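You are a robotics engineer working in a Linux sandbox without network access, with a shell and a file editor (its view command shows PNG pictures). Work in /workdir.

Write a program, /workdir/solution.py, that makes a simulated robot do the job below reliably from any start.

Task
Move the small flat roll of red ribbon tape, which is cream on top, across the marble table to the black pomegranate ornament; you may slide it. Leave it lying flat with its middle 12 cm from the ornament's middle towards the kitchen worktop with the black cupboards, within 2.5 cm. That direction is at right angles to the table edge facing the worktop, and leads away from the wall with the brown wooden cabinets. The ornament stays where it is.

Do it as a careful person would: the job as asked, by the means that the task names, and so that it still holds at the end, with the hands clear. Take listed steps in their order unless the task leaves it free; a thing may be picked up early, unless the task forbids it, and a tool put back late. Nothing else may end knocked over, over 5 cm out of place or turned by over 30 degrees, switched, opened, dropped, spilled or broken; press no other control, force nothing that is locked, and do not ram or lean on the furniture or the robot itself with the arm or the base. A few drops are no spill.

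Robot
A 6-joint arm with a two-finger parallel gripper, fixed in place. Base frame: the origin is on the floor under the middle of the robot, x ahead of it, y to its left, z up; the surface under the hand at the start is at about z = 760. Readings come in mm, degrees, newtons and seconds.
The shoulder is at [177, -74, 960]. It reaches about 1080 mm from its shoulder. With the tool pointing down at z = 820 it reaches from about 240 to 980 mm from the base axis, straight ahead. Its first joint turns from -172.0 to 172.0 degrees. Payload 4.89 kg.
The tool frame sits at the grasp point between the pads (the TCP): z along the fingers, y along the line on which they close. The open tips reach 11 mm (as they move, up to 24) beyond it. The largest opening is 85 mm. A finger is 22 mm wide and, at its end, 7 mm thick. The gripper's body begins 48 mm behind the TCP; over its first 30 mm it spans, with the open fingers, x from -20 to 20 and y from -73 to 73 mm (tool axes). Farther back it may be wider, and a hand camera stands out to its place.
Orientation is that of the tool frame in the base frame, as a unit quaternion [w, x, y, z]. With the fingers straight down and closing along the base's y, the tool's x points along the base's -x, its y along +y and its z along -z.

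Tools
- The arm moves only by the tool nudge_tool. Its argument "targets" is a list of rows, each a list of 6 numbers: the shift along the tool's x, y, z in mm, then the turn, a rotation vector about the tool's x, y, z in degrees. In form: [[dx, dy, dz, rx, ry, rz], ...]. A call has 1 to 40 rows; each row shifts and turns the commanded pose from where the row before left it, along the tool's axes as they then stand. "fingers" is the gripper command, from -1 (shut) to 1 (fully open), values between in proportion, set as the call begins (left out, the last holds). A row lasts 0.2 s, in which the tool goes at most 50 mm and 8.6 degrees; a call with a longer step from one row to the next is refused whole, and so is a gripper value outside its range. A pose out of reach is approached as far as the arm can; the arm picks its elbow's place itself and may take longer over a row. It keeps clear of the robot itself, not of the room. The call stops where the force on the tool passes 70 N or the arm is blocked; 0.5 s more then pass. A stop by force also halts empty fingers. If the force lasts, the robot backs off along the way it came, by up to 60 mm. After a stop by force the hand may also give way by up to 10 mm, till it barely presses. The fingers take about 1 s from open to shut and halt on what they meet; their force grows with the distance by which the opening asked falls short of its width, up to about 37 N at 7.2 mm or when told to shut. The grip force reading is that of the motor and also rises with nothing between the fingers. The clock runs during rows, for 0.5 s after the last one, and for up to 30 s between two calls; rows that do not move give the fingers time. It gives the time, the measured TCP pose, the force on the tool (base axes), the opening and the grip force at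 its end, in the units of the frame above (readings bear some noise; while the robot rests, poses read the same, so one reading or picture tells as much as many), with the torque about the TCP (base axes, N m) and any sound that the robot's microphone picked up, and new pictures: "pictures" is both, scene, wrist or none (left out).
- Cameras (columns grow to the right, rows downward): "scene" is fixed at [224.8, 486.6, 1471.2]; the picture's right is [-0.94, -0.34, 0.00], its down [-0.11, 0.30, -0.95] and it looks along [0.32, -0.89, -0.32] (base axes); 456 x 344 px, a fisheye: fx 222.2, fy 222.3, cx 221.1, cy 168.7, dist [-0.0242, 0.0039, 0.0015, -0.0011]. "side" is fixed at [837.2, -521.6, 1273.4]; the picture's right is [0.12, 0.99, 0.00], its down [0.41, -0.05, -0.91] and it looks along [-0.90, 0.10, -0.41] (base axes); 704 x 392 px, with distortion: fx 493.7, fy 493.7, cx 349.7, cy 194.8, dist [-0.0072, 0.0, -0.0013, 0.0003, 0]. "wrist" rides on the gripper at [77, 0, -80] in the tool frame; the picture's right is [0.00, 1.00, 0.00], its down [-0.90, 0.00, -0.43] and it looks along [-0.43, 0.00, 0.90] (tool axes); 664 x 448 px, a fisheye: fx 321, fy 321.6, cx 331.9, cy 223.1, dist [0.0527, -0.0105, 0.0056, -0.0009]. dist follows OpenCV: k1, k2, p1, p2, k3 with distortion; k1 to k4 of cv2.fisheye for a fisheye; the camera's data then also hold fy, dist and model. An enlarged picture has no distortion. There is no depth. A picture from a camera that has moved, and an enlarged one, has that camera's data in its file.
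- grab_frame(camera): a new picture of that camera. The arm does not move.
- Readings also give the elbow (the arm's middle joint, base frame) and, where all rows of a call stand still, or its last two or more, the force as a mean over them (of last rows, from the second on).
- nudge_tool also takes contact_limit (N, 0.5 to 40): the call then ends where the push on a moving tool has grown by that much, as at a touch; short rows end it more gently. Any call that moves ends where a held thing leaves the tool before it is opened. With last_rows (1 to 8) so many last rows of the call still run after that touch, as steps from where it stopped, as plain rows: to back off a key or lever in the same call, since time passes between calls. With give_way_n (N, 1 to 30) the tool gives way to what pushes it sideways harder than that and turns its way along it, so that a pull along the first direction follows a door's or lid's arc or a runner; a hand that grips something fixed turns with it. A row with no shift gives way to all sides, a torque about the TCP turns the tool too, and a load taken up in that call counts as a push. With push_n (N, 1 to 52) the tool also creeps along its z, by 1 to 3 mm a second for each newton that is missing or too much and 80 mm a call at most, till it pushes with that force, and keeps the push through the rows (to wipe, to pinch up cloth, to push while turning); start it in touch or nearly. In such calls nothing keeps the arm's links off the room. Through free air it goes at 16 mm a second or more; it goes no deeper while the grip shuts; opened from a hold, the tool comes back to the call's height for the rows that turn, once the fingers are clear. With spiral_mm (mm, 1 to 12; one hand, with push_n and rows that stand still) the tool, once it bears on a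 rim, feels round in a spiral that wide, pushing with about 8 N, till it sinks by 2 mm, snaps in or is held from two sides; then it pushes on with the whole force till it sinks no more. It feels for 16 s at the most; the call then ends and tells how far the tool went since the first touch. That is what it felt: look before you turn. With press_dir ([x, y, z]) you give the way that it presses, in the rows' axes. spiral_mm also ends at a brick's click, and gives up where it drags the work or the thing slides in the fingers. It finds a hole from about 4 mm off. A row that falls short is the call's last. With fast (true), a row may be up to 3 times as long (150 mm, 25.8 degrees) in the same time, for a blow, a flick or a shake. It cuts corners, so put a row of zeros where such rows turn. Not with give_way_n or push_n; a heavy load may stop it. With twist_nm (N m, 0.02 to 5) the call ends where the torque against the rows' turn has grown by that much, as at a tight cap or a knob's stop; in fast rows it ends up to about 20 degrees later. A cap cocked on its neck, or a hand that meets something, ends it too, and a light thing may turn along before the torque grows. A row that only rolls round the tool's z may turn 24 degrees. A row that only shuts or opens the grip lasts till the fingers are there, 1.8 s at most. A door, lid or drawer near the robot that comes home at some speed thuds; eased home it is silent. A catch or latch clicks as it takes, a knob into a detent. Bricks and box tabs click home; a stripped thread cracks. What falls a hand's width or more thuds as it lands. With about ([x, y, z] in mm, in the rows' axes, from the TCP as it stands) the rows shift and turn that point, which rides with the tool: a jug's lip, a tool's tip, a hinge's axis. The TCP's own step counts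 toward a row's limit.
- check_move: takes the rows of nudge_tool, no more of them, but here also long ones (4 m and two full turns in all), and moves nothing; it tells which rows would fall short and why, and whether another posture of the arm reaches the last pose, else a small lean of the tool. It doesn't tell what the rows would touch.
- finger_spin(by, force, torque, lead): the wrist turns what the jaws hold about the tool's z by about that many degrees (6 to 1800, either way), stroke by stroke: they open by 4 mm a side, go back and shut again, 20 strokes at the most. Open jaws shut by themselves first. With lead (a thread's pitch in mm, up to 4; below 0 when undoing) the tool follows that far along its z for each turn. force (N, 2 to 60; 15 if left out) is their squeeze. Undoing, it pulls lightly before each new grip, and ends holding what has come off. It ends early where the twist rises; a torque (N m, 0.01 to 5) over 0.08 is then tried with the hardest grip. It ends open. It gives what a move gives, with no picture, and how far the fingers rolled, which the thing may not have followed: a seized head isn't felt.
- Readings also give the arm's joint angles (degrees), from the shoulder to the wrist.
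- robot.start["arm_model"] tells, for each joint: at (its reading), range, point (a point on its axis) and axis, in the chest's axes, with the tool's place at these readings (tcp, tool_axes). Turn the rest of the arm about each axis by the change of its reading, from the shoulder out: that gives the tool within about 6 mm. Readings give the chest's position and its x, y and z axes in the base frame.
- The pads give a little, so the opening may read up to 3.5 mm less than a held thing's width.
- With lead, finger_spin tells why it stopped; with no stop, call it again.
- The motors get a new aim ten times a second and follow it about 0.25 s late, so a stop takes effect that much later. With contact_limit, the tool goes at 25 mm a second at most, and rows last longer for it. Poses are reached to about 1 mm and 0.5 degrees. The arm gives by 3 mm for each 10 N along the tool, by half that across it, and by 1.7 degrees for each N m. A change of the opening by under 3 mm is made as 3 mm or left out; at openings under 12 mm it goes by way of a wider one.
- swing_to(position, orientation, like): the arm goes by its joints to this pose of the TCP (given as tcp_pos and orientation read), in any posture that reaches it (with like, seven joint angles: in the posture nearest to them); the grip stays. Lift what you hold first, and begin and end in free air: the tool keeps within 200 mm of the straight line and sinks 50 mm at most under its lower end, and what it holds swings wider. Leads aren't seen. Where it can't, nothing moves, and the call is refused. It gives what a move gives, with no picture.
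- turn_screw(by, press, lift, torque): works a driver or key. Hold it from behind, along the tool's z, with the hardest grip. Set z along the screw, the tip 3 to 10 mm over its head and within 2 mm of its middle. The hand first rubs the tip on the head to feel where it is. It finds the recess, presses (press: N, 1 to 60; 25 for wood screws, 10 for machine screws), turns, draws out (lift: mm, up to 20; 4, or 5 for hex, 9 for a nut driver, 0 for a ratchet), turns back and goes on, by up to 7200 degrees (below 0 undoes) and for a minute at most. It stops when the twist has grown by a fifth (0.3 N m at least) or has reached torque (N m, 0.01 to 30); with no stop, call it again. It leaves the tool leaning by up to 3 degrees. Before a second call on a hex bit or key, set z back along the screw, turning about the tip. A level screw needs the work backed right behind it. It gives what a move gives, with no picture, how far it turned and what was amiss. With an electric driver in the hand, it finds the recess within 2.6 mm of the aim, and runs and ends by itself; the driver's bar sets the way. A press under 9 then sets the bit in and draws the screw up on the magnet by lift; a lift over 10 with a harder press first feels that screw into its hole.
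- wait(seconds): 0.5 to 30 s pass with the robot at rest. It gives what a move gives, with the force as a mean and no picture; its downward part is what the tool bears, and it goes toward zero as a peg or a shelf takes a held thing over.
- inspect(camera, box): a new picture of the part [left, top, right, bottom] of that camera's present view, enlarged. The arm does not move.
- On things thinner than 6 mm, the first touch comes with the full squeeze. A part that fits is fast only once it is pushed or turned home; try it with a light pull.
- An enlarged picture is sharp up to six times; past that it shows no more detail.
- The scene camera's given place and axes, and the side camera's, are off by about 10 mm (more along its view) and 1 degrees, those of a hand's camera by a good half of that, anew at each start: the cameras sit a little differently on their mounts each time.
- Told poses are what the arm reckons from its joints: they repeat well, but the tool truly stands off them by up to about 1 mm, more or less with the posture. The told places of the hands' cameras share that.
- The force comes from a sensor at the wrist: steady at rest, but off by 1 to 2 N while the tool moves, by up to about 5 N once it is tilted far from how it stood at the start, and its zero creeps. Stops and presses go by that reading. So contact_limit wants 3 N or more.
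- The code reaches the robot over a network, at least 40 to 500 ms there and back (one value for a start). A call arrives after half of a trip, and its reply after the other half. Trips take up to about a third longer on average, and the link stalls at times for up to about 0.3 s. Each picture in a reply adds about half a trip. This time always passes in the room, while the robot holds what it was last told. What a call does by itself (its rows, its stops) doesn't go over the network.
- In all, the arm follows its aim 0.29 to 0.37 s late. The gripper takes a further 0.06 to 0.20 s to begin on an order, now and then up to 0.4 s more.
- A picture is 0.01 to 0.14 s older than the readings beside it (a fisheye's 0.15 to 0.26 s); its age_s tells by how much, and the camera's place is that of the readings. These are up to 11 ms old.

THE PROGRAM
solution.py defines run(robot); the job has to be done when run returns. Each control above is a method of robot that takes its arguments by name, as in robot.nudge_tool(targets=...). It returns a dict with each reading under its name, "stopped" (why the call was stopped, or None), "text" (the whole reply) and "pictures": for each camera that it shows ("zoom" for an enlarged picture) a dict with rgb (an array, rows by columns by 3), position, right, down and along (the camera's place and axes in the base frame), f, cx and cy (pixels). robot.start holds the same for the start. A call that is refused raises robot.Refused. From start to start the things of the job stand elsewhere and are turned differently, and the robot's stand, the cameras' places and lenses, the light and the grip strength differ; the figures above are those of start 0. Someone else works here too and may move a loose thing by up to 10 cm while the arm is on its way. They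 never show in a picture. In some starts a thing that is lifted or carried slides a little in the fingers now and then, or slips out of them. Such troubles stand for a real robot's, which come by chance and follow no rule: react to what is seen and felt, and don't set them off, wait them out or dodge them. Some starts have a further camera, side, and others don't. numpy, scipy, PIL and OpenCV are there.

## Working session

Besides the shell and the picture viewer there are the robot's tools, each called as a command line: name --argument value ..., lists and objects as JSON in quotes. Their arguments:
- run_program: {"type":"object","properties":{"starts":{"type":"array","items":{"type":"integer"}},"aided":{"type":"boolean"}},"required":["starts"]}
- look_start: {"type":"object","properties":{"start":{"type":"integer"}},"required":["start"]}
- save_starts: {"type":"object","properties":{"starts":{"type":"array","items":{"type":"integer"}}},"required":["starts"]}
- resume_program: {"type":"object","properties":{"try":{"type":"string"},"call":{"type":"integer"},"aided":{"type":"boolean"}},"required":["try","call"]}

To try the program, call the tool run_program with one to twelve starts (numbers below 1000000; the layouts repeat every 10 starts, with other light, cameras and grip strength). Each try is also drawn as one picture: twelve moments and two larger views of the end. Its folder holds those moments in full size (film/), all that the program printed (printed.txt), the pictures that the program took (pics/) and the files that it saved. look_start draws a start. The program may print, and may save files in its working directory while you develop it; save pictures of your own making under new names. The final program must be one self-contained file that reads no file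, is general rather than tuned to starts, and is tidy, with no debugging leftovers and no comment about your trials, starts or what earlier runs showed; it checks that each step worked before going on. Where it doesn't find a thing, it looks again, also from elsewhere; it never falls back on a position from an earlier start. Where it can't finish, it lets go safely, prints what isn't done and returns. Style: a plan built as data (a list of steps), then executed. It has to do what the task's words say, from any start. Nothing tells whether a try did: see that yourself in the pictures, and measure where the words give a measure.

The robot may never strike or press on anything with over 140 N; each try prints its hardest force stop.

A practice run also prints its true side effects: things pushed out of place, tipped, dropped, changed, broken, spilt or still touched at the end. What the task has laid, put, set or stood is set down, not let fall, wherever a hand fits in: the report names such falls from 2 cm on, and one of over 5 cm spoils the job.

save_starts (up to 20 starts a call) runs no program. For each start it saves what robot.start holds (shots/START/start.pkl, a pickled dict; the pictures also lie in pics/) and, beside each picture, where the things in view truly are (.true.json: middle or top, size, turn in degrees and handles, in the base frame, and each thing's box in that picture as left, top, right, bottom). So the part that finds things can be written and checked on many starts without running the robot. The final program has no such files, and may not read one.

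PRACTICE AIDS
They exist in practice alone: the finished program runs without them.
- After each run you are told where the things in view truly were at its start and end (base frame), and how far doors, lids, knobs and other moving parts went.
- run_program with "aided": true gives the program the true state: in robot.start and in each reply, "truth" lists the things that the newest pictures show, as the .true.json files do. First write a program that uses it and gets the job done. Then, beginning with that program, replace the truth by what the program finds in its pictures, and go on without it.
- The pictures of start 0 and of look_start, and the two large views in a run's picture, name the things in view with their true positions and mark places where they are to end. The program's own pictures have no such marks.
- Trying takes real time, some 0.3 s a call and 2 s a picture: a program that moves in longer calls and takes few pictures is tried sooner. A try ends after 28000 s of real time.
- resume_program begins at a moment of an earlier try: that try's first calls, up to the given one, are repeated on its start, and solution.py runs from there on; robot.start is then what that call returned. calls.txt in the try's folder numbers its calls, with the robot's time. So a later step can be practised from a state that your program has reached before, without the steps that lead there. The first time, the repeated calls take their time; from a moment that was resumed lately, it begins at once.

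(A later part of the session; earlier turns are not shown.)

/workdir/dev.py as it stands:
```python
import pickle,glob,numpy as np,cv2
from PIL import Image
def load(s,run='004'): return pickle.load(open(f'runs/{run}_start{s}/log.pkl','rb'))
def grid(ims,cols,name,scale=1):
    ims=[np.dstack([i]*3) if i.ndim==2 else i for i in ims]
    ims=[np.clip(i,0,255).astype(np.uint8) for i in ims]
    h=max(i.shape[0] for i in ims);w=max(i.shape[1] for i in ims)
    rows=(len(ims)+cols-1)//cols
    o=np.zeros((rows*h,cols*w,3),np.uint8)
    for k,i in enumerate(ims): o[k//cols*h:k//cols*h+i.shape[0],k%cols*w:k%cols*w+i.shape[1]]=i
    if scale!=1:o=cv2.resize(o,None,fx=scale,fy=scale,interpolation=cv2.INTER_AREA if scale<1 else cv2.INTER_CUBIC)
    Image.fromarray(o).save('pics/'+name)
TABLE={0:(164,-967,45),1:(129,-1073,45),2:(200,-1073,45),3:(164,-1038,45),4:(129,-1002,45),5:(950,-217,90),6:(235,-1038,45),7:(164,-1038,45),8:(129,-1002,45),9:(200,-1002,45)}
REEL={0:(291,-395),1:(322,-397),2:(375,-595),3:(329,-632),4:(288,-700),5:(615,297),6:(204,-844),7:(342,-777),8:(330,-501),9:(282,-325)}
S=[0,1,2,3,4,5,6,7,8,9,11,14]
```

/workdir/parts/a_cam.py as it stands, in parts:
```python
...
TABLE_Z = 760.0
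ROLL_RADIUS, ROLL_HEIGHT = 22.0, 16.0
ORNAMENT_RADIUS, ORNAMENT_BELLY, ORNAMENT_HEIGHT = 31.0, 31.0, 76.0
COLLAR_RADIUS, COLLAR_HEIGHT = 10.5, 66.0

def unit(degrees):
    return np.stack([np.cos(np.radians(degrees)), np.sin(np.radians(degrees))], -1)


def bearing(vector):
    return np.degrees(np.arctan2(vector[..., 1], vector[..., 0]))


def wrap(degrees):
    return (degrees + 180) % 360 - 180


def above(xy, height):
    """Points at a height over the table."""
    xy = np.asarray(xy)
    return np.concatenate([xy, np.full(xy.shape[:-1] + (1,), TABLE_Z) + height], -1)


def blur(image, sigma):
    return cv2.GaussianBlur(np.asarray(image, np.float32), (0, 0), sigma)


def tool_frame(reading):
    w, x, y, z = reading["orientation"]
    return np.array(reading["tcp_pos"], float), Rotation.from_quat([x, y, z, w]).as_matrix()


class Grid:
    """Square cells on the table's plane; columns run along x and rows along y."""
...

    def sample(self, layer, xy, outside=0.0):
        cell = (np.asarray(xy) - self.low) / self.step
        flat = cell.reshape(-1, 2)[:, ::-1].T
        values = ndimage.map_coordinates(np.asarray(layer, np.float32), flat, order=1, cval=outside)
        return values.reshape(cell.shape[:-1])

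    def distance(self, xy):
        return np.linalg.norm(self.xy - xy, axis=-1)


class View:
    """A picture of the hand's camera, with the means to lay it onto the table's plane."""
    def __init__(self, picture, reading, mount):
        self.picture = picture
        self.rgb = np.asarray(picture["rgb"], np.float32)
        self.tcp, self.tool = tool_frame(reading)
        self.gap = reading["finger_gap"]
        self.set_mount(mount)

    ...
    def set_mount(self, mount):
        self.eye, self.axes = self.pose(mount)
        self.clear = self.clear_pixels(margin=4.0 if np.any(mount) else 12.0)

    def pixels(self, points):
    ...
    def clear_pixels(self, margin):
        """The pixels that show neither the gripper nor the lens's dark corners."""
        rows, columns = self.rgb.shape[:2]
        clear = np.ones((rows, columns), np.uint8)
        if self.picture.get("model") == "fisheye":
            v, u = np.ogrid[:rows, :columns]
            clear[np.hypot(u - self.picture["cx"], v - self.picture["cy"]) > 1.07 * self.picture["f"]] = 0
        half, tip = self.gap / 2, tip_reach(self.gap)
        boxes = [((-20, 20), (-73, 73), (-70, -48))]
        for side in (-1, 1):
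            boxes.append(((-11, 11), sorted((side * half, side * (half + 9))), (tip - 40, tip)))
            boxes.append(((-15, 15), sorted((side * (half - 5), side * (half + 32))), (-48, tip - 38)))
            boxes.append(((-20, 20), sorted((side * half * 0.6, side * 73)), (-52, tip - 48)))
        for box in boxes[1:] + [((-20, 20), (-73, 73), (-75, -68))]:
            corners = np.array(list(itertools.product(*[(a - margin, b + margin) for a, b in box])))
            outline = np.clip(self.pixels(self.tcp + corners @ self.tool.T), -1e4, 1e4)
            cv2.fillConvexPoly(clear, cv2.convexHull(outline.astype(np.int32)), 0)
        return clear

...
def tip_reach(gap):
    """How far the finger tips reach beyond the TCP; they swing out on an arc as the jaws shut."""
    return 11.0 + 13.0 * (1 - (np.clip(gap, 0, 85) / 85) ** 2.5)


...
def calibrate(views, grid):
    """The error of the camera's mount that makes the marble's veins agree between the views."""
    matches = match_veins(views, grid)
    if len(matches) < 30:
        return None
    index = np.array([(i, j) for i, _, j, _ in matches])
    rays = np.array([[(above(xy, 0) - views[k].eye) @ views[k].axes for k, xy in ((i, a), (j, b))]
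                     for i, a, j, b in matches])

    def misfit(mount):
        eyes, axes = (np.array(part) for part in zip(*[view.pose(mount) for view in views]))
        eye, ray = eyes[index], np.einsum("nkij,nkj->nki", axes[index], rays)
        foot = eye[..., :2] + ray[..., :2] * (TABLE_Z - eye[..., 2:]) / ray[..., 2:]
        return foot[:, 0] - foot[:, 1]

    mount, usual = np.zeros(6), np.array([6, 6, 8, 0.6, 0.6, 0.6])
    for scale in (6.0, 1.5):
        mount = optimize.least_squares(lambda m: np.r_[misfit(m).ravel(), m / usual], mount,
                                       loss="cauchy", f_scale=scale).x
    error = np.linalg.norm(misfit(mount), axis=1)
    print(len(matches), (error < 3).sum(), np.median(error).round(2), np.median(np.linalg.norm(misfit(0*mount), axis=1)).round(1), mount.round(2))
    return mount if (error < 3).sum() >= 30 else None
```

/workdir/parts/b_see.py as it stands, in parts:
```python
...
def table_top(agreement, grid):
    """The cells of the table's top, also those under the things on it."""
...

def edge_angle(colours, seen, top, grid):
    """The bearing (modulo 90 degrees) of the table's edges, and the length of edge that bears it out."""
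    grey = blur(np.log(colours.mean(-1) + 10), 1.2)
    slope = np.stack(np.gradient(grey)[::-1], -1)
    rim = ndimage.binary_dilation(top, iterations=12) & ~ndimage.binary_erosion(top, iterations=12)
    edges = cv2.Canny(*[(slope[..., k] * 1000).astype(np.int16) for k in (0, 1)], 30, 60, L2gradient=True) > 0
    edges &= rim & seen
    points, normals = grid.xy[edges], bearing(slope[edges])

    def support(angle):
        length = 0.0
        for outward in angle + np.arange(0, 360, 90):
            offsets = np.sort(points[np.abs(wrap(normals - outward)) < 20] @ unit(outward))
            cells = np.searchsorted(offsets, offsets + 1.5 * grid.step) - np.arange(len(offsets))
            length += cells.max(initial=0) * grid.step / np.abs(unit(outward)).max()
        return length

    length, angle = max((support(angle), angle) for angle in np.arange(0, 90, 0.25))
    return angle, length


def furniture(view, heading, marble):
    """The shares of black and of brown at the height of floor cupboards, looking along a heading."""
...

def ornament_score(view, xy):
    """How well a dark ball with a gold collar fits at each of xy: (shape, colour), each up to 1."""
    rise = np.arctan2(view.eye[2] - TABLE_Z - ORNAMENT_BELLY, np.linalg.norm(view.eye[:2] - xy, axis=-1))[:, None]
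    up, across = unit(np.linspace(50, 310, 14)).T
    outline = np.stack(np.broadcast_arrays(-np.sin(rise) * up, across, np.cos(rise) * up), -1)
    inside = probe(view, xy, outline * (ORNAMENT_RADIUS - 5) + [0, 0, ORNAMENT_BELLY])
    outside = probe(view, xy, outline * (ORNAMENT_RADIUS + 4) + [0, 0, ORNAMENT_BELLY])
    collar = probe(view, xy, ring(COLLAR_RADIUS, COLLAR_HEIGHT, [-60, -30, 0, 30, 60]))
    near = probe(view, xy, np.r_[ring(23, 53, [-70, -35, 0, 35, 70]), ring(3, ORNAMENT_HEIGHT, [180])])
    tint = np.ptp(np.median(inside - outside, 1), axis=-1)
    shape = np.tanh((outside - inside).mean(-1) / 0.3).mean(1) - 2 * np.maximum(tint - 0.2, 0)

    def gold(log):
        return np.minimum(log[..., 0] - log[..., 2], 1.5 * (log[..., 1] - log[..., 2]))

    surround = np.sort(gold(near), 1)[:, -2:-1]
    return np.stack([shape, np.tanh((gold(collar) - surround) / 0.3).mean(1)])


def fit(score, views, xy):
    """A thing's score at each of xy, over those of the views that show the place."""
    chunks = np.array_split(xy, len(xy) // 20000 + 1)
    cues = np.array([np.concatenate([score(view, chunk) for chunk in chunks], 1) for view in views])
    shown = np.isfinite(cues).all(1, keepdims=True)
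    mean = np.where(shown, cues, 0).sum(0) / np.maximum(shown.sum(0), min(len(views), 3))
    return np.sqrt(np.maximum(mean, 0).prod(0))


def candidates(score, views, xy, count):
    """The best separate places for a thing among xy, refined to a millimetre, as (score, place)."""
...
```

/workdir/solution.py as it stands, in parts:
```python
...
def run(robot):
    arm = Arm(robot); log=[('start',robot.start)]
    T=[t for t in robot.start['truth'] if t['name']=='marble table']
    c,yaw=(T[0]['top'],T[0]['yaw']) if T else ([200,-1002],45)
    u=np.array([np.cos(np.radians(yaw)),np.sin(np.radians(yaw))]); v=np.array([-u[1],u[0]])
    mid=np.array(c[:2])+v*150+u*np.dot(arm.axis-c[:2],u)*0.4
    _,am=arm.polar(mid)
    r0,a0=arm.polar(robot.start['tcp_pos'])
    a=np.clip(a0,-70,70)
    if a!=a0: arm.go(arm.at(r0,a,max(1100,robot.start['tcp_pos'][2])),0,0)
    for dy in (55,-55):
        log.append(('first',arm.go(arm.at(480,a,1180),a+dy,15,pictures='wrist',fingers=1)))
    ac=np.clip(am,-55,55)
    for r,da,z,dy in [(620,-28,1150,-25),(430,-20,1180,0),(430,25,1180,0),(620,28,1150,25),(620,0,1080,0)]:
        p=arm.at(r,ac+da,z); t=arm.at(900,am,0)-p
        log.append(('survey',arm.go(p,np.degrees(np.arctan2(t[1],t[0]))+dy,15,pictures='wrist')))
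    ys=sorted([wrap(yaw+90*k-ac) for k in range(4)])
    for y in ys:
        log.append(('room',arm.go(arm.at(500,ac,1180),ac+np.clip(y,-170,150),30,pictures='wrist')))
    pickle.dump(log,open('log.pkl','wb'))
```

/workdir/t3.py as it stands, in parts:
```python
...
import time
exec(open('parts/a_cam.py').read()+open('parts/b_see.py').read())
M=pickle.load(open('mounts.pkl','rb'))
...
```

View /workdir/pics/a.png

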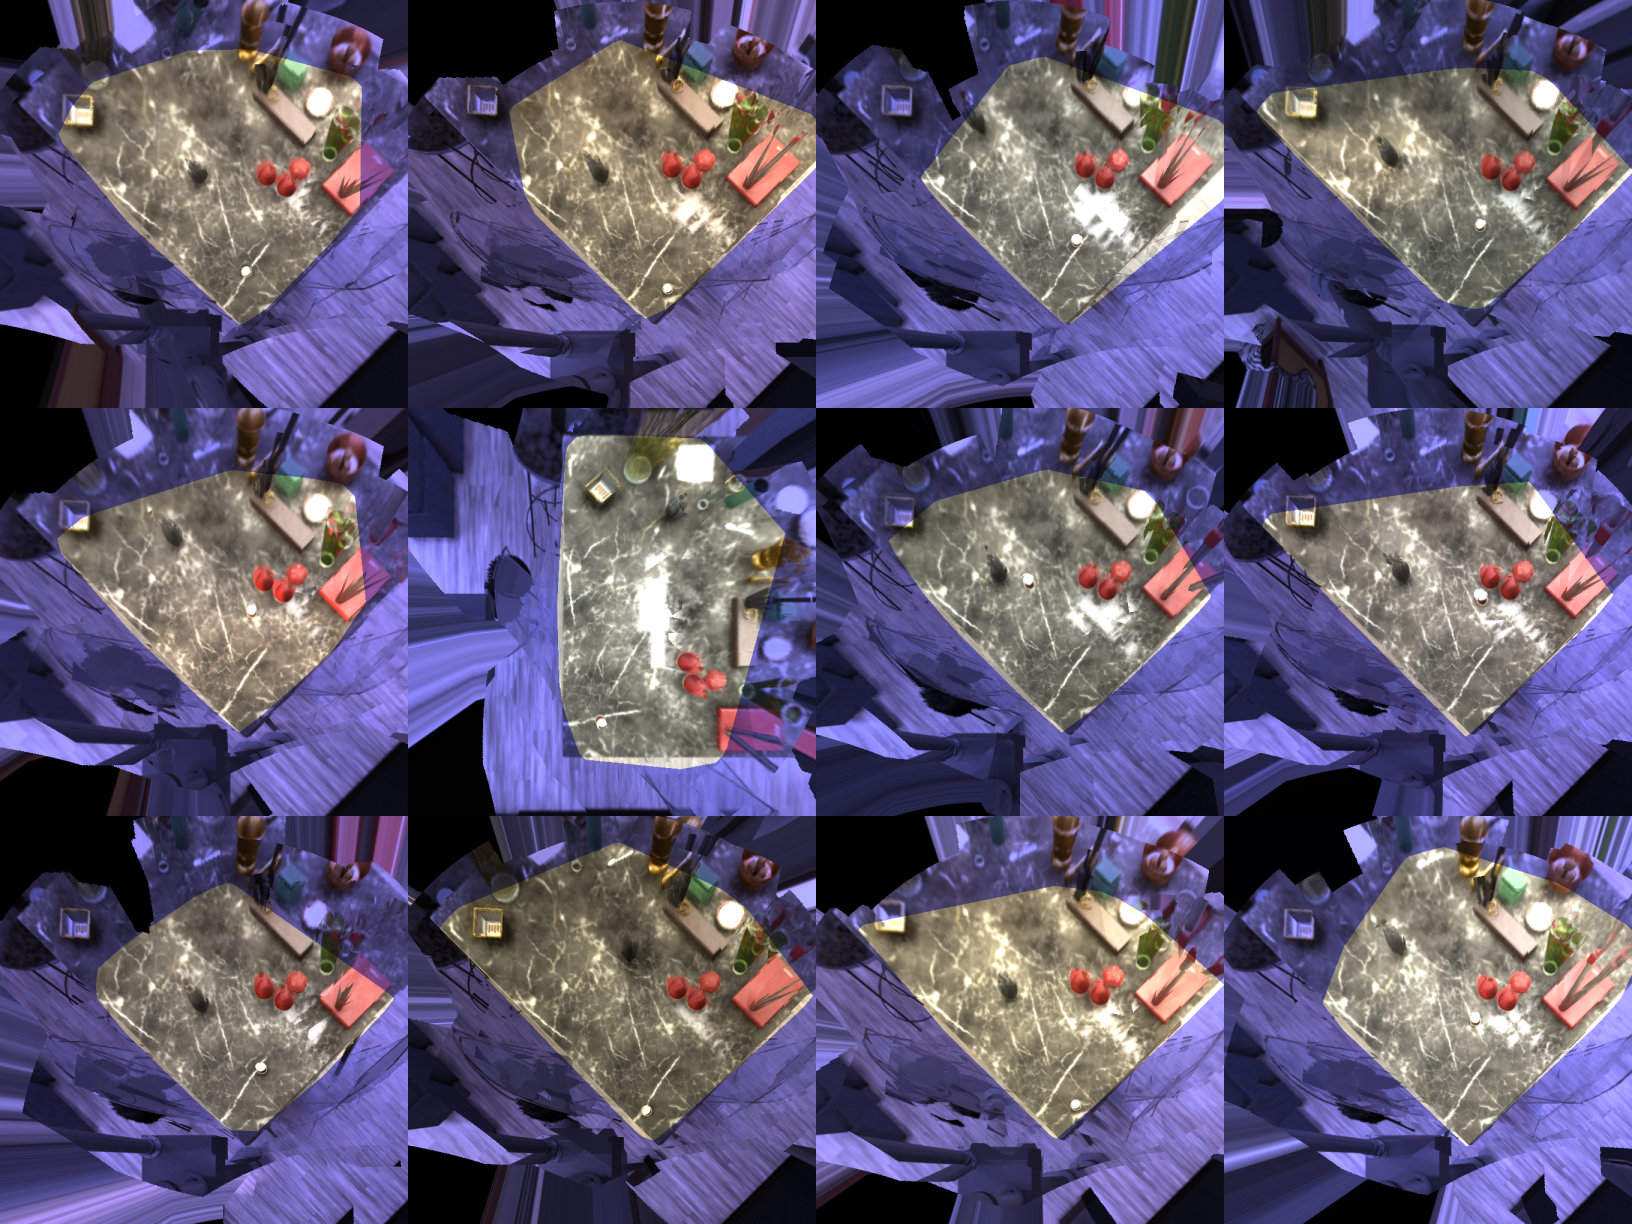

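```bash
cd /workdir; cat > parts/c_arm.py <<'E'


class Setback(Exception):
    """A step did not work."""


def tool_axes(heading, lean):
    """The tool's axes (as columns): camera looking along a heading, fingers leaning that way from straight down."""
    angles = np.stack(np.broadcast_arrays(heading, np.negative(lean)), -1)
    axes = Rotation.from_euler("ZY", angles.reshape(-1, 2), degrees=True).as_matrix() * [-1, 1, -1]
    return axes.reshape(angles.shape[:-1] + (3, 3))


class Arm:
    """Moves the tool through poses, each [x, y, z, heading, lean]."""

    def __init__(self, robot):
        self.robot, self.reading = robot, robot.start
        model = robot.start["arm_model"]
        point, axis, tcp = (np.array(model[name]) for name in ("point", "axis", "tcp"))
        *centre, self.shoulder_z = robot.start["chest position"] + point[0]
        self.centre = np.array(centre)
        self.upper_arm = np.linalg.norm(np.cross(point[3] - point[1], axis[1]))
        self.forearm = np.linalg.norm(np.cross(point[4] - point[3], axis[1]))
        self.offset = (point[5] - point[0]) @ axis[1]
        self.link, self.hand = np.abs(axis[5:] @ (tcp - point[5]))

    def pose(self):
        tcp, axes = tool_frame(self.reading)
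        return np.r_[tcp, bearing(axes[:, 1]) - 90, np.degrees(np.arctan2(-axes[2, 0], -axes[2, 2]))]

    def to_polar(self, pose):
        """A pose as [radius, azimuth, z, heading from straight out, lean] about the first joint."""
        out = pose[:2] - self.centre
        return np.array([np.linalg.norm(out), bearing(out), pose[2], wrap(pose[3] - bearing(out) + 15) - 15, pose[4]])

    def from_polar(self, polar):
        radius, azimuth, z, turn, lean = polar
        return np.r_[self.centre + radius * unit(azimuth), z, azimuth + turn, lean]

    def reaches(self, tcp, axes):
        """Whether the arm takes these tool frames with room to spare in its joints and beside its mast."""
        wrist = tcp - self.hand * axes[..., 2] - [*self.centre, self.shoulder_z]
        radius = np.maximum(np.hypot(wrist[..., 0], wrist[..., 1]), self.offset)
        out = unit(bearing(wrist) - np.degrees(np.arcsin(self.offset / radius)))
        left = np.stack([-out[..., 1], out[..., 0], np.zeros_like(radius)], -1)
        link = np.cross(axes[..., 2], left)
        link /= np.linalg.norm(link, axis=-1, keepdims=True)
        joint = wrist - self.link * link
        ahead = np.sum(joint[..., :2] * out, -1)
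        stretch = np.hypot(ahead, joint[..., 2]) + 1e-9
        bend = (self.upper_arm ** 2 + stretch ** 2 - self.forearm ** 2) / (2 * self.upper_arm * stretch)
        elbow = self.upper_arm * np.cos(np.arctan2(joint[..., 2], ahead) + np.arccos(np.clip(bend, -1, 1)))
        mast = MAST - self.centre
        to_mast = np.hypot(np.maximum(elbow - out @ mast, 0), left[..., :2] @ mast)
        roll_free = np.sum(link * -axes[..., 0], -1) > np.cos(np.radians(150))
        return (stretch < self.upper_arm + self.forearm - 13) & (ahead > 170) & (to_mast > MAST_ROOM) & roll_free

    def rows(self, poses, step):
        """Rows of nudge_tool that lead straight from pose to pose."""
        (tcp, axes), last, rows = tool_frame(self.reading), self.pose(), []
        for pose in poses:
            change = pose - last
            change[3] = wrap(change[3])
            count = int(max(np.linalg.norm(change[:3]) / step, np.hypot(*change[3:]) / 7.5)) + 1
            for between in np.linspace(last, last + change, count + 1)[1:]:
                new_axes = tool_axes(*between[3:])
                turn = Rotation.from_matrix(axes.T @ new_axes).as_rotvec(degrees=True)
                rows.append(np.r_[axes.T @ (between[:3] - tcp), turn].tolist())
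                tcp, axes = between[:3], new_axes
            last = pose
        return rows

    def can_follow(self, poses):
        """Asks the robot whether it can pass through these poses."""
        (tcp, axes), rows = tool_frame(self.reading), []
        for pose in poses[::-(len(poses) // MOST_ROWS + 1)][::-1]:
            new_axes = tool_axes(*pose[3:])
            turn = Rotation.from_matrix(axes.T @ new_axes).as_rotvec(degrees=True)
            rows.append(np.r_[axes.T @ (pose[:3] - tcp), turn].tolist())
            tcp, axes = pose[:3], new_axes
        return "fall short" not in self.robot.check_move(targets=rows)["text"]

    def follow(self, poses, step=45.0, **options):
        """Moves through the poses; tells whether the tool arrived without being stopped."""
        rows = self.rows(poses, step) + [STILL]
        for first in range(0, len(rows), MOST_ROWS):
            self.reading = self.robot.nudge_tool(targets=rows[first:first + MOST_ROWS], **options)
            if self.reading["stopped"] or "out of reach" in self.reading["text"]:
                break
        miss = self.pose() - poses[-1]
        return not self.reading["stopped"] and np.linalg.norm(miss[:3]) < 5 and np.abs(wrap(miss[3:])).max() < 3

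    def travel(self, pose):
        """Goes through free air on an arc about the first joint, swinging early or late if the mast is in the way."""
        start, end = self.to_polar(self.pose()), self.to_polar(pose)
        swing = (end - start) * [0, 1, 0, 0, 0]
        for via in ((start + end) / 2, start + swing, end - swing):
            polars = [start]
            for corner in (via, end):
                change = np.abs(corner - polars[-1])
                count = int(max(change[1] / 10, change[3] / 45, change[0] / 130)) + 1
                polars.extend(np.linspace(polars[-1], corner, count + 1)[1:])
            route = [self.from_polar(polar) for polar in polars[1:]]
            if self.can_follow(route):
                if self.follow(route):
                    return
                break
        raise Setback(f"the arm did not get to {np.round(pose[:3])}")

    def set_gap(self, gap):
        self.reading = self.robot.nudge_tool(targets=[STILL] * 3, fingers=2 * gap / WIDEST_GAP - 1)


def grip_pose(xy, heading, lean, lift=0.0):
    """The pose that has the ends of the pads beside a roll at xy, with the tips just off the table."""
    cos, sin = unit(lean)
    pad = above(xy, TIP_ROOM + 7 * cos + 11 * sin + lift)
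    return np.r_[pad - (tip_reach(2 * ROLL_RADIUS) - 7) * tool_axes(heading, lean)[:, 2], heading, lean]


def crowding(room, tcp, axes, gap):
    """A cost for how near the hand's parts come to things; room gives the distance to those in plan view."""
    parts = [((0, 0, 14), ROLL_RADIUS, 60), ((77, 0, -80), 35, 15), ((0, 0, -200), 55, 1)]
    for side in (-1, 1):
        parts += [((0, side * (gap / 2 + 5), 10), 14, 60), ((0, side * (gap / 2 + 20), -35), 20, 10)]
    cost = 0.0
    for place, radius, weight in parts:
        clearance = room((tcp + axes @ place)[..., :2]) - radius
        cost = cost + weight * np.maximum(1 - clearance / 35, 0) ** 2
    return cost


def cheapest_path(effort, entry, leave, step):
    """The cheapest path through cells [heading, row, column], with costs for entering and leaving."""
    index = np.arange(effort.size).reshape(effort.shape)
    links = [(index, np.roll(index, 1, 0), 0.7), (index[:, 1:], index[:, :-1], 1.0),
             (index[:, :, 1:], index[:, :, :-1], 1.0), (index[:, 1:, 1:], index[:, :-1, :-1], 1.41),
             (index[:, 1:, :-1], index[:, :-1, 1:], 1.41)]
    source = effort.size
    first = np.concatenate([a.ravel() for a, _, _ in links] + [index.ravel()])
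    second = np.concatenate([b.ravel() for _, b, _ in links] + [np.full(source, source)])
    weight = np.concatenate([((effort.flat[a] + effort.flat[b]) * length * step / 2).ravel()
                             for a, b, length in links] + [entry.ravel() + 1])
    keep = np.isfinite(weight)
    graph = sparse.csr_matrix((weight[keep], (first[keep], second[keep])), (source + 1, source + 1))
    costs, before = sparse.csgraph.dijkstra(graph, False, source, return_predecessors=True)
    costs = costs[:source] + leave.ravel()
    nodes = [np.argmin(costs)]
    while 0 <= before[nodes[-1]] < source:
        nodes.append(before[nodes[-1]])
    return costs.min(), np.unravel_index(nodes[::-1], effort.shape)


def plan_carry(arm, room, inland, start, goal):
    """A way low over the table that keeps the hand off other things: rows of [x, y, heading], and the lean."""
    step, headings = 12.0, np.arange(0, 360, 15.0)
    low = goal - step * np.ceil((goal - np.minimum(start, goal) + 200) / step)
    grid = Grid(low, np.maximum(start, goal) + 200, step)
    at_start, from_goal = grid.distance(start) == grid.distance(start).min(), grid.distance(goal)
    near_edge = 5 * np.clip(1 - inland(grid.xy) / 70, 0, 2)
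    best = (np.inf, None, None)
    for lean in LEANS:
        if best[0] < 20 * lean + np.linalg.norm(goal - start):
            break
        axes = tool_axes(headings, lean)[:, None, None]
        offsets = np.array([grip_pose(np.zeros(2), heading, lean)[:3] for heading in headings])
        tcp = offsets[:, None, None] + above(grid.xy, -TABLE_Z)
        barred = np.where(arm.reaches(tcp, axes), 0, np.inf)
        askew = np.abs(wrap(headings[:, None, None] - bearing(grid.xy - arm.centre))) / 90
        awkward = barred + 0.1 * lean * askew ** 2
        ends = 100 * (crowding(room, tcp, axes, OPEN_GAP) + awkward + 0.3 * askew)
        cost, cells = cheapest_path(1 + crowding(room, tcp, axes, 2 * ROLL_RADIUS) + awkward + near_edge,
                                    np.where(at_start, ends, np.inf),
                                    np.where(from_goal < 18, ends + 100 * from_goal, np.inf), step)
        if cost + 20 * lean < best[0]:
            best = (cost + 20 * lean, cells, lean)
    _, cells, lean = best
    if cells is None:
        raise Setback("the roll or its goal is out of reach")
    path = np.c_[grid.xy[cells[1:]], np.unwrap(headings[cells[0]], period=360)]
    path = np.r_[[[*start, path[0, 2]]], path[min(1, len(path) - 1):]]
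    padded = np.pad(path, ((8, 8), (0, 0)), "reflect", reflect_type="odd")
    path = ndimage.gaussian_filter1d(padded, 1.5, axis=0)[8:-8]
    return np.r_[path[:-1:2], path[-1:]], lean
E
cat > parts/d_job.py <<'E'


class Job:
    """What is known so far, and the steps of the plan."""

    def __init__(self, robot):
        self.robot, self.arm = robot, Arm(robot)
        self.mount = np.zeros(6)
        self.views = [View(robot.start["pictures"]["wrist"], robot.start, self.mount)]
        self.azimuth = self.arm.to_polar(self.arm.pose())[1]
        self.grid = self.top = self.marble = self.clutter = None
        self.edge = self.direction = self.path = self.lean = None
        self.places = {}
        self.surveys = 0

    def look(self):
        return View(self.robot.grab_frame(camera="wrist")["pictures"]["wrist"], self.arm.reading, self.mount)

    def look_from(self, polar):
        self.arm.travel(self.arm.from_polar(polar))
        self.views.append(self.look())
        return self.views[-1]

    def enlarge(self, view, xy, span):
        """An enlarged picture of what lies within span of xy in the present view, if that is in it."""
        size, point = np.array(view.rgb.shape[1::-1]), above(xy, 30)
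        middle = view.pixels(point)
        if np.any(middle < 0) or np.any(middle > size):
            return None
        half = np.clip(span * view.picture["f"] / np.linalg.norm(point - view.eye), size[0] / 12, size[1] / 3)
        middle = np.clip(middle, half, size - half)
        reply = self.robot.inspect(camera="wrist", box=[int(v) for v in np.r_[middle - half, middle + half]])
        return View(reply["pictures"]["zoom"], self.arm.reading, self.mount)

    def vantage(self, xy, tried):
        """A pose high and near the robot that sees xy at a slant, away from the places already tried."""
        options = []
        for radius, azimuth, height in itertools.product((420, 500, 580, 660), range(-90, 91, 6), (280, 380)):
            tcp = above(self.arm.centre + radius * unit(azimuth), height)
            slant = (np.linalg.norm(xy - tcp[:2]) + 77) / (height + 80)
            pose = np.r_[tcp, bearing(xy - tcp[:2]), np.clip(np.degrees(np.arctan(slant)) - 15, 0, 35)]
            if self.arm.reaches(tcp, tool_axes(*pose[3:])):
                cost = abs(slant - 0.75) + np.linalg.norm(tcp - self.arm.pose()[:3]) / 1500
                cost += abs(self.arm.to_polar(pose)[3]) / 400
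                options.append((cost + sum(np.linalg.norm(tcp[:2] - old[:2]) < 150 for old in tried), pose))
        return min(options, key=lambda option: option[0])[1]

    def spot(self, name, view, xy, span):
        """The thing's place if this view, enlarged, shows it within span of xy."""
        score = SCORES[name]
        area = Grid(xy - span, xy + span, 3.0).xy.reshape(-1, 2)
        for rough_score, rough in candidates(score, [view], area, 2):
            close = self.enlarge(view, rough, 80) if rough_score > LIKELY else None
            if close:
                sure_score, place = candidates(score, [close], Grid(rough - 12, rough + 13, 2.0).xy.reshape(-1, 2), 1)[0]
                print("   spot", name, round(rough_score, 2), rough.round(), round(sure_score, 2), place.round(1))
                if sure_score > SURE:
                    return place
        return None

    def find(self, name):
        """Looks for a thing where it was last seen, then at the likeliest places on the whole table."""
        def leads():
            if name in self.places:
                yield from [self.places[name]] * 3
            area = (ndimage.distance_transform_edt(~self.top) * self.grid.step < 150)
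            area &= self.grid.distance(self.arm.centre) < 1200
            for views in (self.views, self.views[-3:]):
                yield from [xy for _, xy in candidates(SCORES[name], views, self.grid.xy[::2, ::2][area[::2, ::2]], 3)]

        tried = []
        for xy in leads():
            tried.append(self.vantage(xy, tried[-2:]))
            place = self.spot(name, self.look_from(self.arm.to_polar(tried[-1])), xy, 130)
            if place is not None:
                self.places[name] = place
                return
        self.places.pop(name, None)
        raise Setback(f"the {name} is not to be seen")

    def goal(self):
        return self.places["ornament"] + GOAL_DISTANCE * unit(self.direction)

    def calibrate(self):
        middle = self.arm.centre + 700 * unit(self.azimuth)
        self.grid = Grid(middle - 850, middle + 850, 2.5)
        mount, marble = calibrate(self.views[-12:], self.grid)
        if len(marble) < 20:
            self.azimuth -= 50 * np.sign(self.azimuth)
            raise Setback("too little of the marble is in sight")
        self.mount, self.azimuth = mount, bearing(marble.mean(0) - self.arm.centre)
        for view in self.views:
            view.set_mount(mount)

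    def map_table(self):
        agreement, colours, seen = map_table(self.views[-12:], self.grid)
        self.top = table_top(agreement, self.grid)
        if self.top.sum() * self.grid.step ** 2 < 400 ** 2:
            raise Setback("the table's top is not clear to see")
        self.marble = np.median(colours[self.top], 0)
        self.clutter = self.top & (coloured(colours, self.marble) | ndimage.binary_opening(blur(agreement, 3) < 0.55, iterations=5))
        self.edge, length = edge_angle(colours, seen, self.top, self.grid)
        print("   edge", self.edge, round(length), round(self.azimuth))
        if length < 500:
            raise Setback("the table's edges are not clear to see")

    def survey(self):
        """Pictures of the table from several places, first about the hand and then about the table's middle."""
        height = TABLE_Z + 420 - 50 * (self.surveys % 3)
        self.surveys += 1
        self.arm.set_gap(WIDEST_GAP)
        azimuth = np.clip(self.azimuth, -65, 65)
        for radius, turn in ((450, 50), (600, 0), (450, -50)):
            self.look_from([radius, azimuth, height, turn, 15])
        self.calibrate()
        middle = self.arm.centre + 1000 * unit(self.azimuth)
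        azimuth = np.clip(self.azimuth, -65, 65)
        for radius, swing, lean in ((680, -20, 5), (680, 20, 5), (450, 0, 15)):
            heading = bearing(middle - self.arm.centre - radius * unit(azimuth + swing))
            self.look_from([radius, azimuth + swing, height - 40, wrap(heading - azimuth - swing), lean])
        self.calibrate()
        self.map_table()

    def find_direction(self):
        """Looks out over each edge of the table: black cupboards lie ahead, brown cabinets behind."""
        azimuth = np.clip(self.azimuth, -58, 58)
        headings, shares = self.edge + np.arange(0, 360, 90), np.zeros((4, 2))
        turns = wrap(headings - azimuth + 15) - 15
        for k in np.argsort(turns):
            view = self.look_from([500, azimuth, TABLE_Z + 420, np.clip(turns[k], -170, 145), 30])
            shares[k] = furniture(view, headings[k], self.marble)
        evidence = shares[:, 0] + np.roll(shares[:, 1], 2)
        print("   room", evidence.round(2))
        if np.diff(np.sort(evidence))[-1] < 0.25:
            raise Setback("the black cupboards are not clear to see")
        self.calibrate()
        self.map_table()
        self.direction = self.edge + 90 * np.round((headings[np.argmax(evidence)] - self.edge) / 90)

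    def find_ornament(self):
        self.find("ornament")

    def find_roll(self):
        self.find("roll")

    def plan_way(self):
        rgb, seen = self.views[-1].plan(self.grid, 15)
        things = self.clutter | (coloured(rgb, self.marble) & seen & self.top)
        things &= self.grid.distance(self.places["roll"]) > ROLL_RADIUS + 8
        things |= self.grid.distance(self.places["ornament"]) < ORNAMENT_RADIUS + 3
        room, inland = (self.grid.depth_in(mask) for mask in (~things, self.top))
        self.path, self.lean = plan_carry(self.arm, room, inland, self.places["roll"], self.goal())
        print("   path", self.lean, self.path[0].round(), self.path[-1].round(), len(self.path))

    def overhead(self, pose):
        """The pose clear above a low one, a little nearer to the robot so that it stays in reach."""
        polar = self.arm.to_polar(pose)
        return self.arm.from_polar([polar[0] - 30 * (polar[0] > 700), polar[1], TABLE_Z + CLEAR_HEIGHT, *polar[3:]])

    def aim_at_roll(self):
        """Checks from close by that the roll still lies under the hand, and corrects the aim."""
        xy = self.places["roll"]
        score, place = candidates(roll_score, [self.look()], Grid(xy - 14, xy + 15, 2.0).xy.reshape(-1, 2), 1)[0]
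        print("   aim", round(score, 2), place.round(1))
        if score < LIKELY or np.linalg.norm(place - xy) > 8:
            raise Setback("the roll is no longer where it was seen")
        self.places["roll"] = self.path[0, :2] = place

    def reach_roll(self):
        self.arm.travel(self.overhead(grip_pose(self.path[0, :2], self.path[0, 2], self.lean)))
        self.aim_at_roll()
        if not self.arm.can_follow([grip_pose(row[:2], row[2], self.lean) for row in self.path]):
            raise Setback("the arm cannot follow the planned way")
        self.arm.set_gap(OPEN_GAP)
        if not self.arm.follow([grip_pose(self.path[0, :2], self.path[0, 2], self.lean, lift) for lift in (80, 25)], 25):
            raise Setback("the hand did not get down to the roll")
        self.aim_at_roll()
        poses = [grip_pose(self.path[0, :2], self.path[0, 2], self.lean, lift) for lift in (20, 0)]
        if not self.arm.follow(poses, 10, contact_limit=8):
            raise Setback("the fingers met something beside the roll")

    def check_hold(self):
        print("   hold", self.arm.reading["finger_gap"], self.arm.reading["gripper_force"], self.arm.reading["ft_force"], self.arm.reading["stopped"])
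        if not GRIP_GAP + 1.5 < self.arm.reading["finger_gap"] < 2 * ROLL_RADIUS + 4:
            raise Setback("the roll is not between the fingers")

    def grip_roll(self):
        self.arm.set_gap(GRIP_GAP)
        self.check_hold()

    def carry_roll(self):
        arrived = self.arm.follow([grip_pose(row[:2], row[2], self.lean, CARRY_LIFT) for row in self.path], 30)
        self.places["roll"] = self.arm.pose()[:2]
        self.check_hold()
        if not arrived:
            raise Setback("the hand was stopped on its way")

    def set_down(self):
        self.arm.follow([grip_pose(self.path[-1, :2], self.path[-1, 2], self.lean, -0.5)], 3, contact_limit=4)
        print("   down", self.arm.reading["tcp_pos"], self.arm.reading["ft_force"], self.arm.reading["stopped"])
        self.withdraw()

    def withdraw(self):
        """Lets go of whatever is held, at the table, and takes the hand up and clear."""
        pose = self.arm.pose()
        if pose[2] > TABLE_Z + CLEAR_HEIGHT - 10:
            return
        lowest = grip_pose(pose[:2], *pose[3:])[2]
        if self.arm.reading["finger_gap"] < OPEN_GAP - 5:
            self.arm.set_gap(OPEN_GAP)
        pose[2] = max(pose[2], lowest + 80)
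        self.arm.follow([pose, self.overhead(pose)], 30)
        self.arm.set_gap(WIDEST_GAP)
        if self.arm.pose()[2] < TABLE_Z + CLEAR_HEIGHT - 30:
            raise Setback("the hand did not come clear of the table")

    def check_result(self):
        self.find("roll")
        place = self.spot("ornament", self.views[-1], self.places["ornament"], 130)
        if place is None:
            self.find("ornament")
        else:
            self.places["ornament"] = place
        error = np.linalg.norm(self.places["roll"] - self.goal())
        print(f"The roll lies flat, {error:.0f} mm from its goal.")
        if error > min(np.linalg.norm(self.path[-1, :2] - self.goal()) + 10, 20):
            raise Setback("the roll is too far from its goal")


def run(robot):
    job = Job(robot)
    # Each step: what it does, its action, and the action to go back to when it does not work.
    plan = [
        ("survey the table", job.survey, job.survey),
        ("find the way to the worktop", job.find_direction, job.survey),
        ("find the ornament", job.find_ornament, job.survey),
        ("find the roll", job.find_roll, job.survey),
        ("plan the way across the table", job.plan_way, job.find_ornament),
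        ("reach for the roll", job.reach_roll, job.find_ornament),
        ("grip the roll", job.grip_roll, job.find_ornament),
        ("move the roll to its goal", job.carry_roll, job.find_ornament),
        ("set the roll down and let go", job.set_down, job.check_result),
        ("check where the roll lies", job.check_result, job.find_ornament),
    ]
    actions = [action for _, action, _ in plan]
    step, setbacks = 0, 0
    while step < len(plan):
        name, action, fallback = plan[step]
        try:
            job.withdraw() if action in (job.find_ornament, job.check_result) else None
            action()
            step += 1
        except (Setback, robot.Refused) as trouble:
            print(f"Could not {name}: {trouble}.")
            setbacks += 1
            if setbacks > MOST_SETBACKS:
                job.withdraw()
                print("Not done: " + "; ".join(name for name, _, _ in plan[step:]) + ".")
                return
            step = actions.index(fallback)
    print("Done.")
E
python - <<'E'
s=open('parts/a_cam.py').read()
s=s.replace("COLLAR_RADIUS, COLLAR_HEIGHT = 10.5, 66.0","""COLLAR_RADIUS, COLLAR_HEIGHT = 10.5, 69.0
GOAL_DISTANCE = 120.0
LIKELY, SURE = 0.3, 0.55
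WIDEST_GAP, OPEN_GAP, GRIP_GAP = 85.0, 70.0, 38.0
TIP_ROOM, CARRY_LIFT, CLEAR_HEIGHT = 2.5, 6.0, 160.0
LEANS = (0, 10, 18, 25, 32)
MAST, MAST_ROOM = np.array([-83.0, -160.0]), 115.0
MOST_ROWS, MOST_SETBACKS = 40, 8
STILL = [0.0] * 6""")
s=s.replace('''    def sample(self, layer, xy, outside=0.0):
        cell = (np.asarray(xy) - self.low) / self.step
        flat = cell.reshape(-1, 2)[:, ::-1].T
        values = ndimage.map_coordinates(np.asarray(layer, np.float32), flat, order=1, cval=outside)
        return values.reshape(cell.shape[:-1])
''','''    def depth_in(self, mask):
        """A function that tells how deep places lie inside the mask (below 0: outside it)."""
        depth = self.step * (ndimage.distance_transform_edt(mask) - ndimage.distance_transform_edt(~mask))

        def depth_at(xy):
            cells = np.moveaxis((xy - self.low) / self.step, -1, 0)[::-1]
            return ndimage.map_coordinates(depth, cells, order=1, mode="nearest")

        return depth_at
''')
s=s.replace('''    if len(matches) < 30:
        return None
''','''    if not matches:
        return np.zeros(6), np.zeros((0, 2))
''')
i=s.index("    error = np.linalg.norm(misfit(mount), axis=1)")
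s=s[:i]+'''    agreed = np.linalg.norm(misfit(mount), axis=1) < 3
    print("   calib", len(matches), agreed.sum(), mount.round(1))
    return mount, np.unique(np.array([xy for _, xy, _, _ in matches])[agreed], axis=0)
'''
s=s.replace('''        boxes = [((-20, 20), (-73, 73), (-70, -48))]''','''        boxes = [((-20, 20), (-73, 73), (-75, -68))]''').replace("boxes[1:] + [((-20, 20), (-73, 73), (-75, -68))]","boxes")
s=s.replace('''np.asarray(picture["rgb"], np.float32)
''','''blur(picture["rgb"], 0.5 if "dist" in picture else 1.5)
''')
open('parts/a_cam.py','w').write(s)
s=open('parts/b_see.py').read()
s=s.replace('''def edge_angle(''','''def coloured(rgb, marble):
    """Patches of a plan view whose hue is not the marble's."""
    tint = np.ptp(np.log(blur(rgb, 1.0) + 12) - np.log(marble + 12), axis=-1)
    return ndimage.binary_opening(tint > 0.35, iterations=4)


def edge_angle(''')
open('parts/b_see.py','w').write(s)
E
cat > parts/z_log.py <<'E'


_run = run
def run(robot):
    import pickle, traceback
    log = [("start", {}, robot.start)]
    class Spy:
        start, Refused = robot.start, robot.Refused
        def __getattr__(self, name):
            def call(**kw):
                r = getattr(robot, name)(**kw); log.append((name, kw, r)); return r
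            return call
    import io, contextlib
    out = io.StringIO()
    try:
        with contextlib.redirect_stdout(out):
            _run(Spy())
    finally:
        open("debug.txt", "w").write(out.getvalue())
        print(" ".join(l for l in out.getvalue().splitlines() if not l.startswith("   ")))
        pickle.dump(log, open("log.pkl", "wb"))
E
cat > build.sh <<'E'
cat parts/a_cam.py parts/b_see.py parts/c_arm.py parts/d_job.py > lib.py
cat lib.py "$@" > solution.py
python -m py_compile solution.py
E
sh build.sh parts/z_log.py
python - <<'E'
from dev import *
from lib import *
import time
class R: start=pickle.load(open('shots/0/start.pkl','rb'))
a=Arm(R); print(a.upper_arm,a.forearm,a.offset,a.link,a.hand,a.pose())
for st,go in [((291,-395),(183,-691)),((375,-595),(65,-978)),((615,297),(900,-427)),((200,-800),(203,-801))]:
    t=time.time(); go=np.array(go,float); o=go-85
    p,l=plan_carry(a,lambda xy:np.linalg.norm(xy-o,axis=-1)-34,lambda xy:xy[...,0]*0+200,np.array(st,float),go)
    print(l,p[[0,len(p)//2,-1]].round().tolist(),len(p),time.time()-t)
E
```

```text
424.9506103881231 391.9813345011806 134.00535999999997 99.97551999999999 241.96048000000002 [-2.46600000e+02 -7.35500000e+02  1.14190000e+03  0.00000000e+00
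  1.14591521e-01]
0 [[291.0, -395.0, 270.0], [231.0, -559.0, 270.0], [183.0, -691.0, 270.0]] 14 0.08461976051330566
18 [[375.0, -595.0, 300.0], [175.0, -796.0, 283.0], [65.0, -978.0, 270.0]] 18 0.3331894874572754
10 [[615.0, 297.0, 15.0], [744.0, -95.0, -9.0], [900.0, -427.0, -60.0]] 34 0.6170921325683594
0 [[200.0, -800.0, 270.0], [203.0, -801.0, 270.0], [203.0, -801.0, 270.0]] 2 0.03043508529663086
```

run_program --starts '[0,2,7]' --aided true

```text
start 0: the program crashed; ended at 47 s after 32 calls; force stops 0; side effects: none; picture: runs/005_start0/film.png
truly, at the start (base frame, mm): ribbon reel middle [291.0, -395.0, 768.0], turned 46.0 degrees; marble table top [164.0, -967.0, 760.0], turned 45.0 degrees; rose middle [-346.0, -1142.0, 985.0], turned 83.0 degrees; rose middle [-280.0, -1183.0, 986.0], turned 53.0 degrees
truly, at the end (base frame, mm): ribbon reel middle [291.0, -395.0, 768.0], turned 46.0 degrees; marble table top [164.0, -967.0, 760.0], turned 45.0 degrees
truly, parts that move: pomegranate press lever turns from 0 (shut) to 115 (open) degrees: -0 at the start, -0 to -0 on the way, -0 at the end; pomegranate press ram slides from 0 (shut) to 55 (open) mm: 0 at the start, 0 to 0 on the way, 0 at the end

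Traceback (most recent call last):
  File "solution.py", line 795, in run
    _run(Spy())
    ~~~~^^^^^^^
  File "solution.py", line 768, in run
    action()
    ~~~~~~^^
  File "solution.py", line 658, in find_ornament
    self.find("ornament")
    ~~~~~~~~~^^^^^^^^^^^^
  File "solution.py", line 589, in find
    for xy in leads():
              ~~~~~^^
  File "solution.py", line 586, in leads
    yield from [xy for _, xy in candidates(SCORES[name], views, self.grid.xy[::2, ::2][area[::2, ::2]], 3)]
                                           ^^^^^^
NameError: name 'SCORES' is not defined

start 2: the program crashed; ended at 40 s after 31 calls; force stops 0; side effects: none; picture: runs/005_start2/film.png
truly, at the start (base frame, mm): ribbon reel middle [375.0, -595.0, 768.0], turned 72.0 degrees; marble table top [200.0, -1073.0, 760.0], turned 45.0 degrees
truly, at the end (base frame, mm): ribbon reel middle [375.0, -595.0, 768.0], turned 72.0 degrees; marble table top [200.0, -1073.0, 760.0], turned 45.0 degrees
truly, parts that move: pomegranate press lever turns from 0 (shut) to 115 (open) degrees: -0 at the start, -0 to -0 on the way, -0 at the end

Traceback (most recent call last):
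  File "solution.py", line 795, in run
    _run(Spy())
    ~~~~^^^^^^^
  File "solution.py", line 768, in run
    action()
    ~~~~~~^^
  File "solution.py", line 658, in find_ornament
    self.find("ornament")
    ~~~~~~~~~^^^^^^^^^^^^
  File "solution.py", line 589, in find
    for xy in leads():
              ~~~~~^^
  File "solution.py", line 586, in leads
    yield from [xy for _, xy in candidates(SCORES[name], views, self.grid.xy[::2, ::2][area[::2, ::2]], 3)]
                                           ^^^^^^
NameError: name 'SCORES' is not defined

start 7: the program crashed; ended at 42 s after 31 calls; force stops 0; side effects: none; picture: runs/005_start7/film.png
truly, at the start (base frame, mm): ribbon reel middle [342.0, -777.0, 768.0], turned 148.0 degrees; marble table top [164.0, -1038.0, 760.0], turned 45.0 degrees
truly, at the end (base frame, mm): ribbon reel middle [342.0, -777.0, 768.0], turned 148.0 degrees; marble table top [164.0, -1038.0, 760.0], turned 45.0 degrees
truly, parts that move: pomegranate press lever turns from 0 (shut) to 115 (open) degrees: -0 at the start, -0 to -0 on the way, -0 at the end; pomegranate press ram slides from 0 (shut) to 55 (open) mm: 0 at the start, 0 to 0 on the way, 0 at the end

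Traceback (most recent call last):
  File "solution.py", line 795, in run
    _run(Spy())
    ~~~~^^^^^^^
  File "solution.py", line 768, in run
    action()
    ~~~~~~^^
  File "solution.py", line 658, in find_ornament
    self.find("ornament")
    ~~~~~~~~~^^^^^^^^^^^^
  File "solution.py", line 589, in find
    for xy in leads():
              ~~~~~^^
  File "solution.py", line 586, in leads
    yield from [xy for _, xy in candidates(SCORES[name], views, self.grid.xy[::2, ::2][area[::2, ::2]], 3)]
                                           ^^^^^^
NameError: name 'SCORES' is not defined
```

```bash
cd /workdir; python - <<'E'
s=open('parts/b_see.py').read()
s=s.replace('def fit(score','SCORES = {"roll": roll_score, "ornament": ornament_score}\n\n\ndef fit(score')
open('parts/b_see.py','w').write(s)
E
sh build.sh parts/z_log.py
```

```text
(no output)
```

run_program --starts '[2]' --aided true

```text
start 2: the program ran to its end; ended at 145 s after 89 calls; force stops 0; side effects: none; picture: runs/006_start2/film.png
truly, at the start (base frame, mm): ribbon reel middle [375.0, -595.0, 768.0], turned 72.0 degrees; marble table top [200.0, -1073.0, 760.0], turned 45.0 degrees
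truly, at the end (base frame, mm): ribbon reel middle [68.0, -974.0, 768.0], turned 43.0 degrees; marble table top [200.0, -1073.0, 760.0], turned 45.0 degrees
truly, parts that move: pomegranate press lever turns from 0 (shut) to 115 (open) degrees: -0 at the start, -0 to -0 on the way, -0 at the end; nut cracker lever turns from 0 (shut) to 75 (open) degrees: -0 at the start, -0 to -0 on the way, -0 at the end
Could not find the way to the worktop: the table's edges are not clear to see. The roll lies flat, 2 mm from its goal. Done.
```

```bash
cd /workdir; cat runs/006_start2/debug.txt
```

```text
   calib 110 72 [ 7.   7.9 -3.2  0.4 -0.4  0.1]
   calib 624 443 [ 4.9  5.7 -1.9  0.1 -0.1 -0. ]
   edge 45.0 2125 -71
   room [1.35 0.08 0.01 0.17]
   calib 1278 873 [ 3.6  6.1 -1.8  0.1 -0.   0. ]
   edge 45.0 445 -69
Could not find the way to the worktop: the table's edges are not clear to see.
   calib 1885 1483 [ 4.   5.9 -1.8  0.1 -0.1  0. ]
   calib 1763 1399 [ 4.3  6.6 -1.6  0.2 -0.1  0.1]
   edge 46.0 549 -71
   room [1.33 0.1  0.01 0.18]
   calib 1578 1269 [ 3.8  5.5 -1.4  0.1 -0.  -0. ]
   edge 46.25 592 -56
   spot ornament 0.77 [  -16. -1060.] 0.88 [  -15.7 -1062.4]
   spot roll 0.54 [ 376. -595.] 0.79 [ 378.3 -595.8]
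   path 18 [ 378. -596.  300.] [  67. -976.  270.] 18
   aim 0.8 [ 376.  -594.8]
   aim 0.81 [ 376.2 -594.8]
   hold 43.6 21.7 [-0.9, 0.3, 1.1] None
   hold 43.1 21.2 [-0.5, 0.5, -0.5] None
   down [67.1, -970.7, 786.4] [0.4, 0.2, 0.3] None
   spot roll 0.81 [  68. -975.] 0.96 [  69.2 -976.6]
   spot ornament 0.74 [  -17. -1059.] 0.9 [  -15.7 -1062.3]
The roll lies flat, 2 mm from its goal.
Done.
```

```bash
cd /workdir; cat >> dev.py <<'E'
def views_of(folder, mount=None):
    import lib
    L=pickle.load(open(folder+'/log.pkl','rb')); out=[]; last=None
    if len(L[0])==2: L=[(k,{},r) for k,r in L]
    for name,kw,r in L:
        if 'tcp_pos' in r: last=r
        for c in ('wrist','zoom'):
            if c in r['pictures']:
                v=lib.View(r['pictures'][c],last,np.zeros(6) if mount is None else mount); v.kind=c; v.truth=r.get('truth'); out.append(v)
    return out
def calibrated(folder):
    import lib,io,contextlib,os
    s=int(folder.split('start')[1]); c=np.array(TABLE[s%10][:2])*0.7; g=lib.Grid(c-850,c+850,2.5)
    if os.path.exists('cache_'+folder.split('/')[1]+'.npy'): m=np.load('cache_'+folder.split('/')[1]+'.npy')
    else:
        with contextlib.redirect_stdout(io.StringIO()): m,_=lib.calibrate([v for v in views_of(folder) if v.kind=='wrist'][:11],g)
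        np.save('cache_'+folder.split('/')[1]+'.npy',m)
    return views_of(folder,m),g,s
E
python - <<'E'
from dev import *
from lib import *
V,g,s=calibrated('runs/006_start2')
W=[v for v in V if v.kind=='wrist']; Z=[v for v in V if v.kind=='zoom']
ims=[]
for sub in (W[:7],W[:11]):
    ag,col,seen=map_table(sub,g); top=table_top(ag,g); im=col*1.4; im[~top]*=[.5,.5,1]; ims+=[im,(blur(ag,12/2.5)-.4)*425]
ims+=[z.rgb for z in Z]
ims+=[w.rgb for w in W[-4:]]
print([ (z.picture['along'].round(2).tolist(),z.picture['cx'],z.picture['cy'],z.picture['f']) for z in Z], W[-1].picture['along'])
grid(ims,4,'a.png',0.62)
E
```

```text
[([-0.29, -0.8, -0.53], 346.5, 444.0, 1874.1), ([0.41, -0.59, -0.69], 352.7, 471.1, 1871.8), ([-0.15, -0.76, -0.63], 343.6, 451.0, 1883.7), ([-0.15, -0.76, -0.63], 539.9, 253.2, 1862.5)] [-0.148  -0.7641 -0.6279]
```

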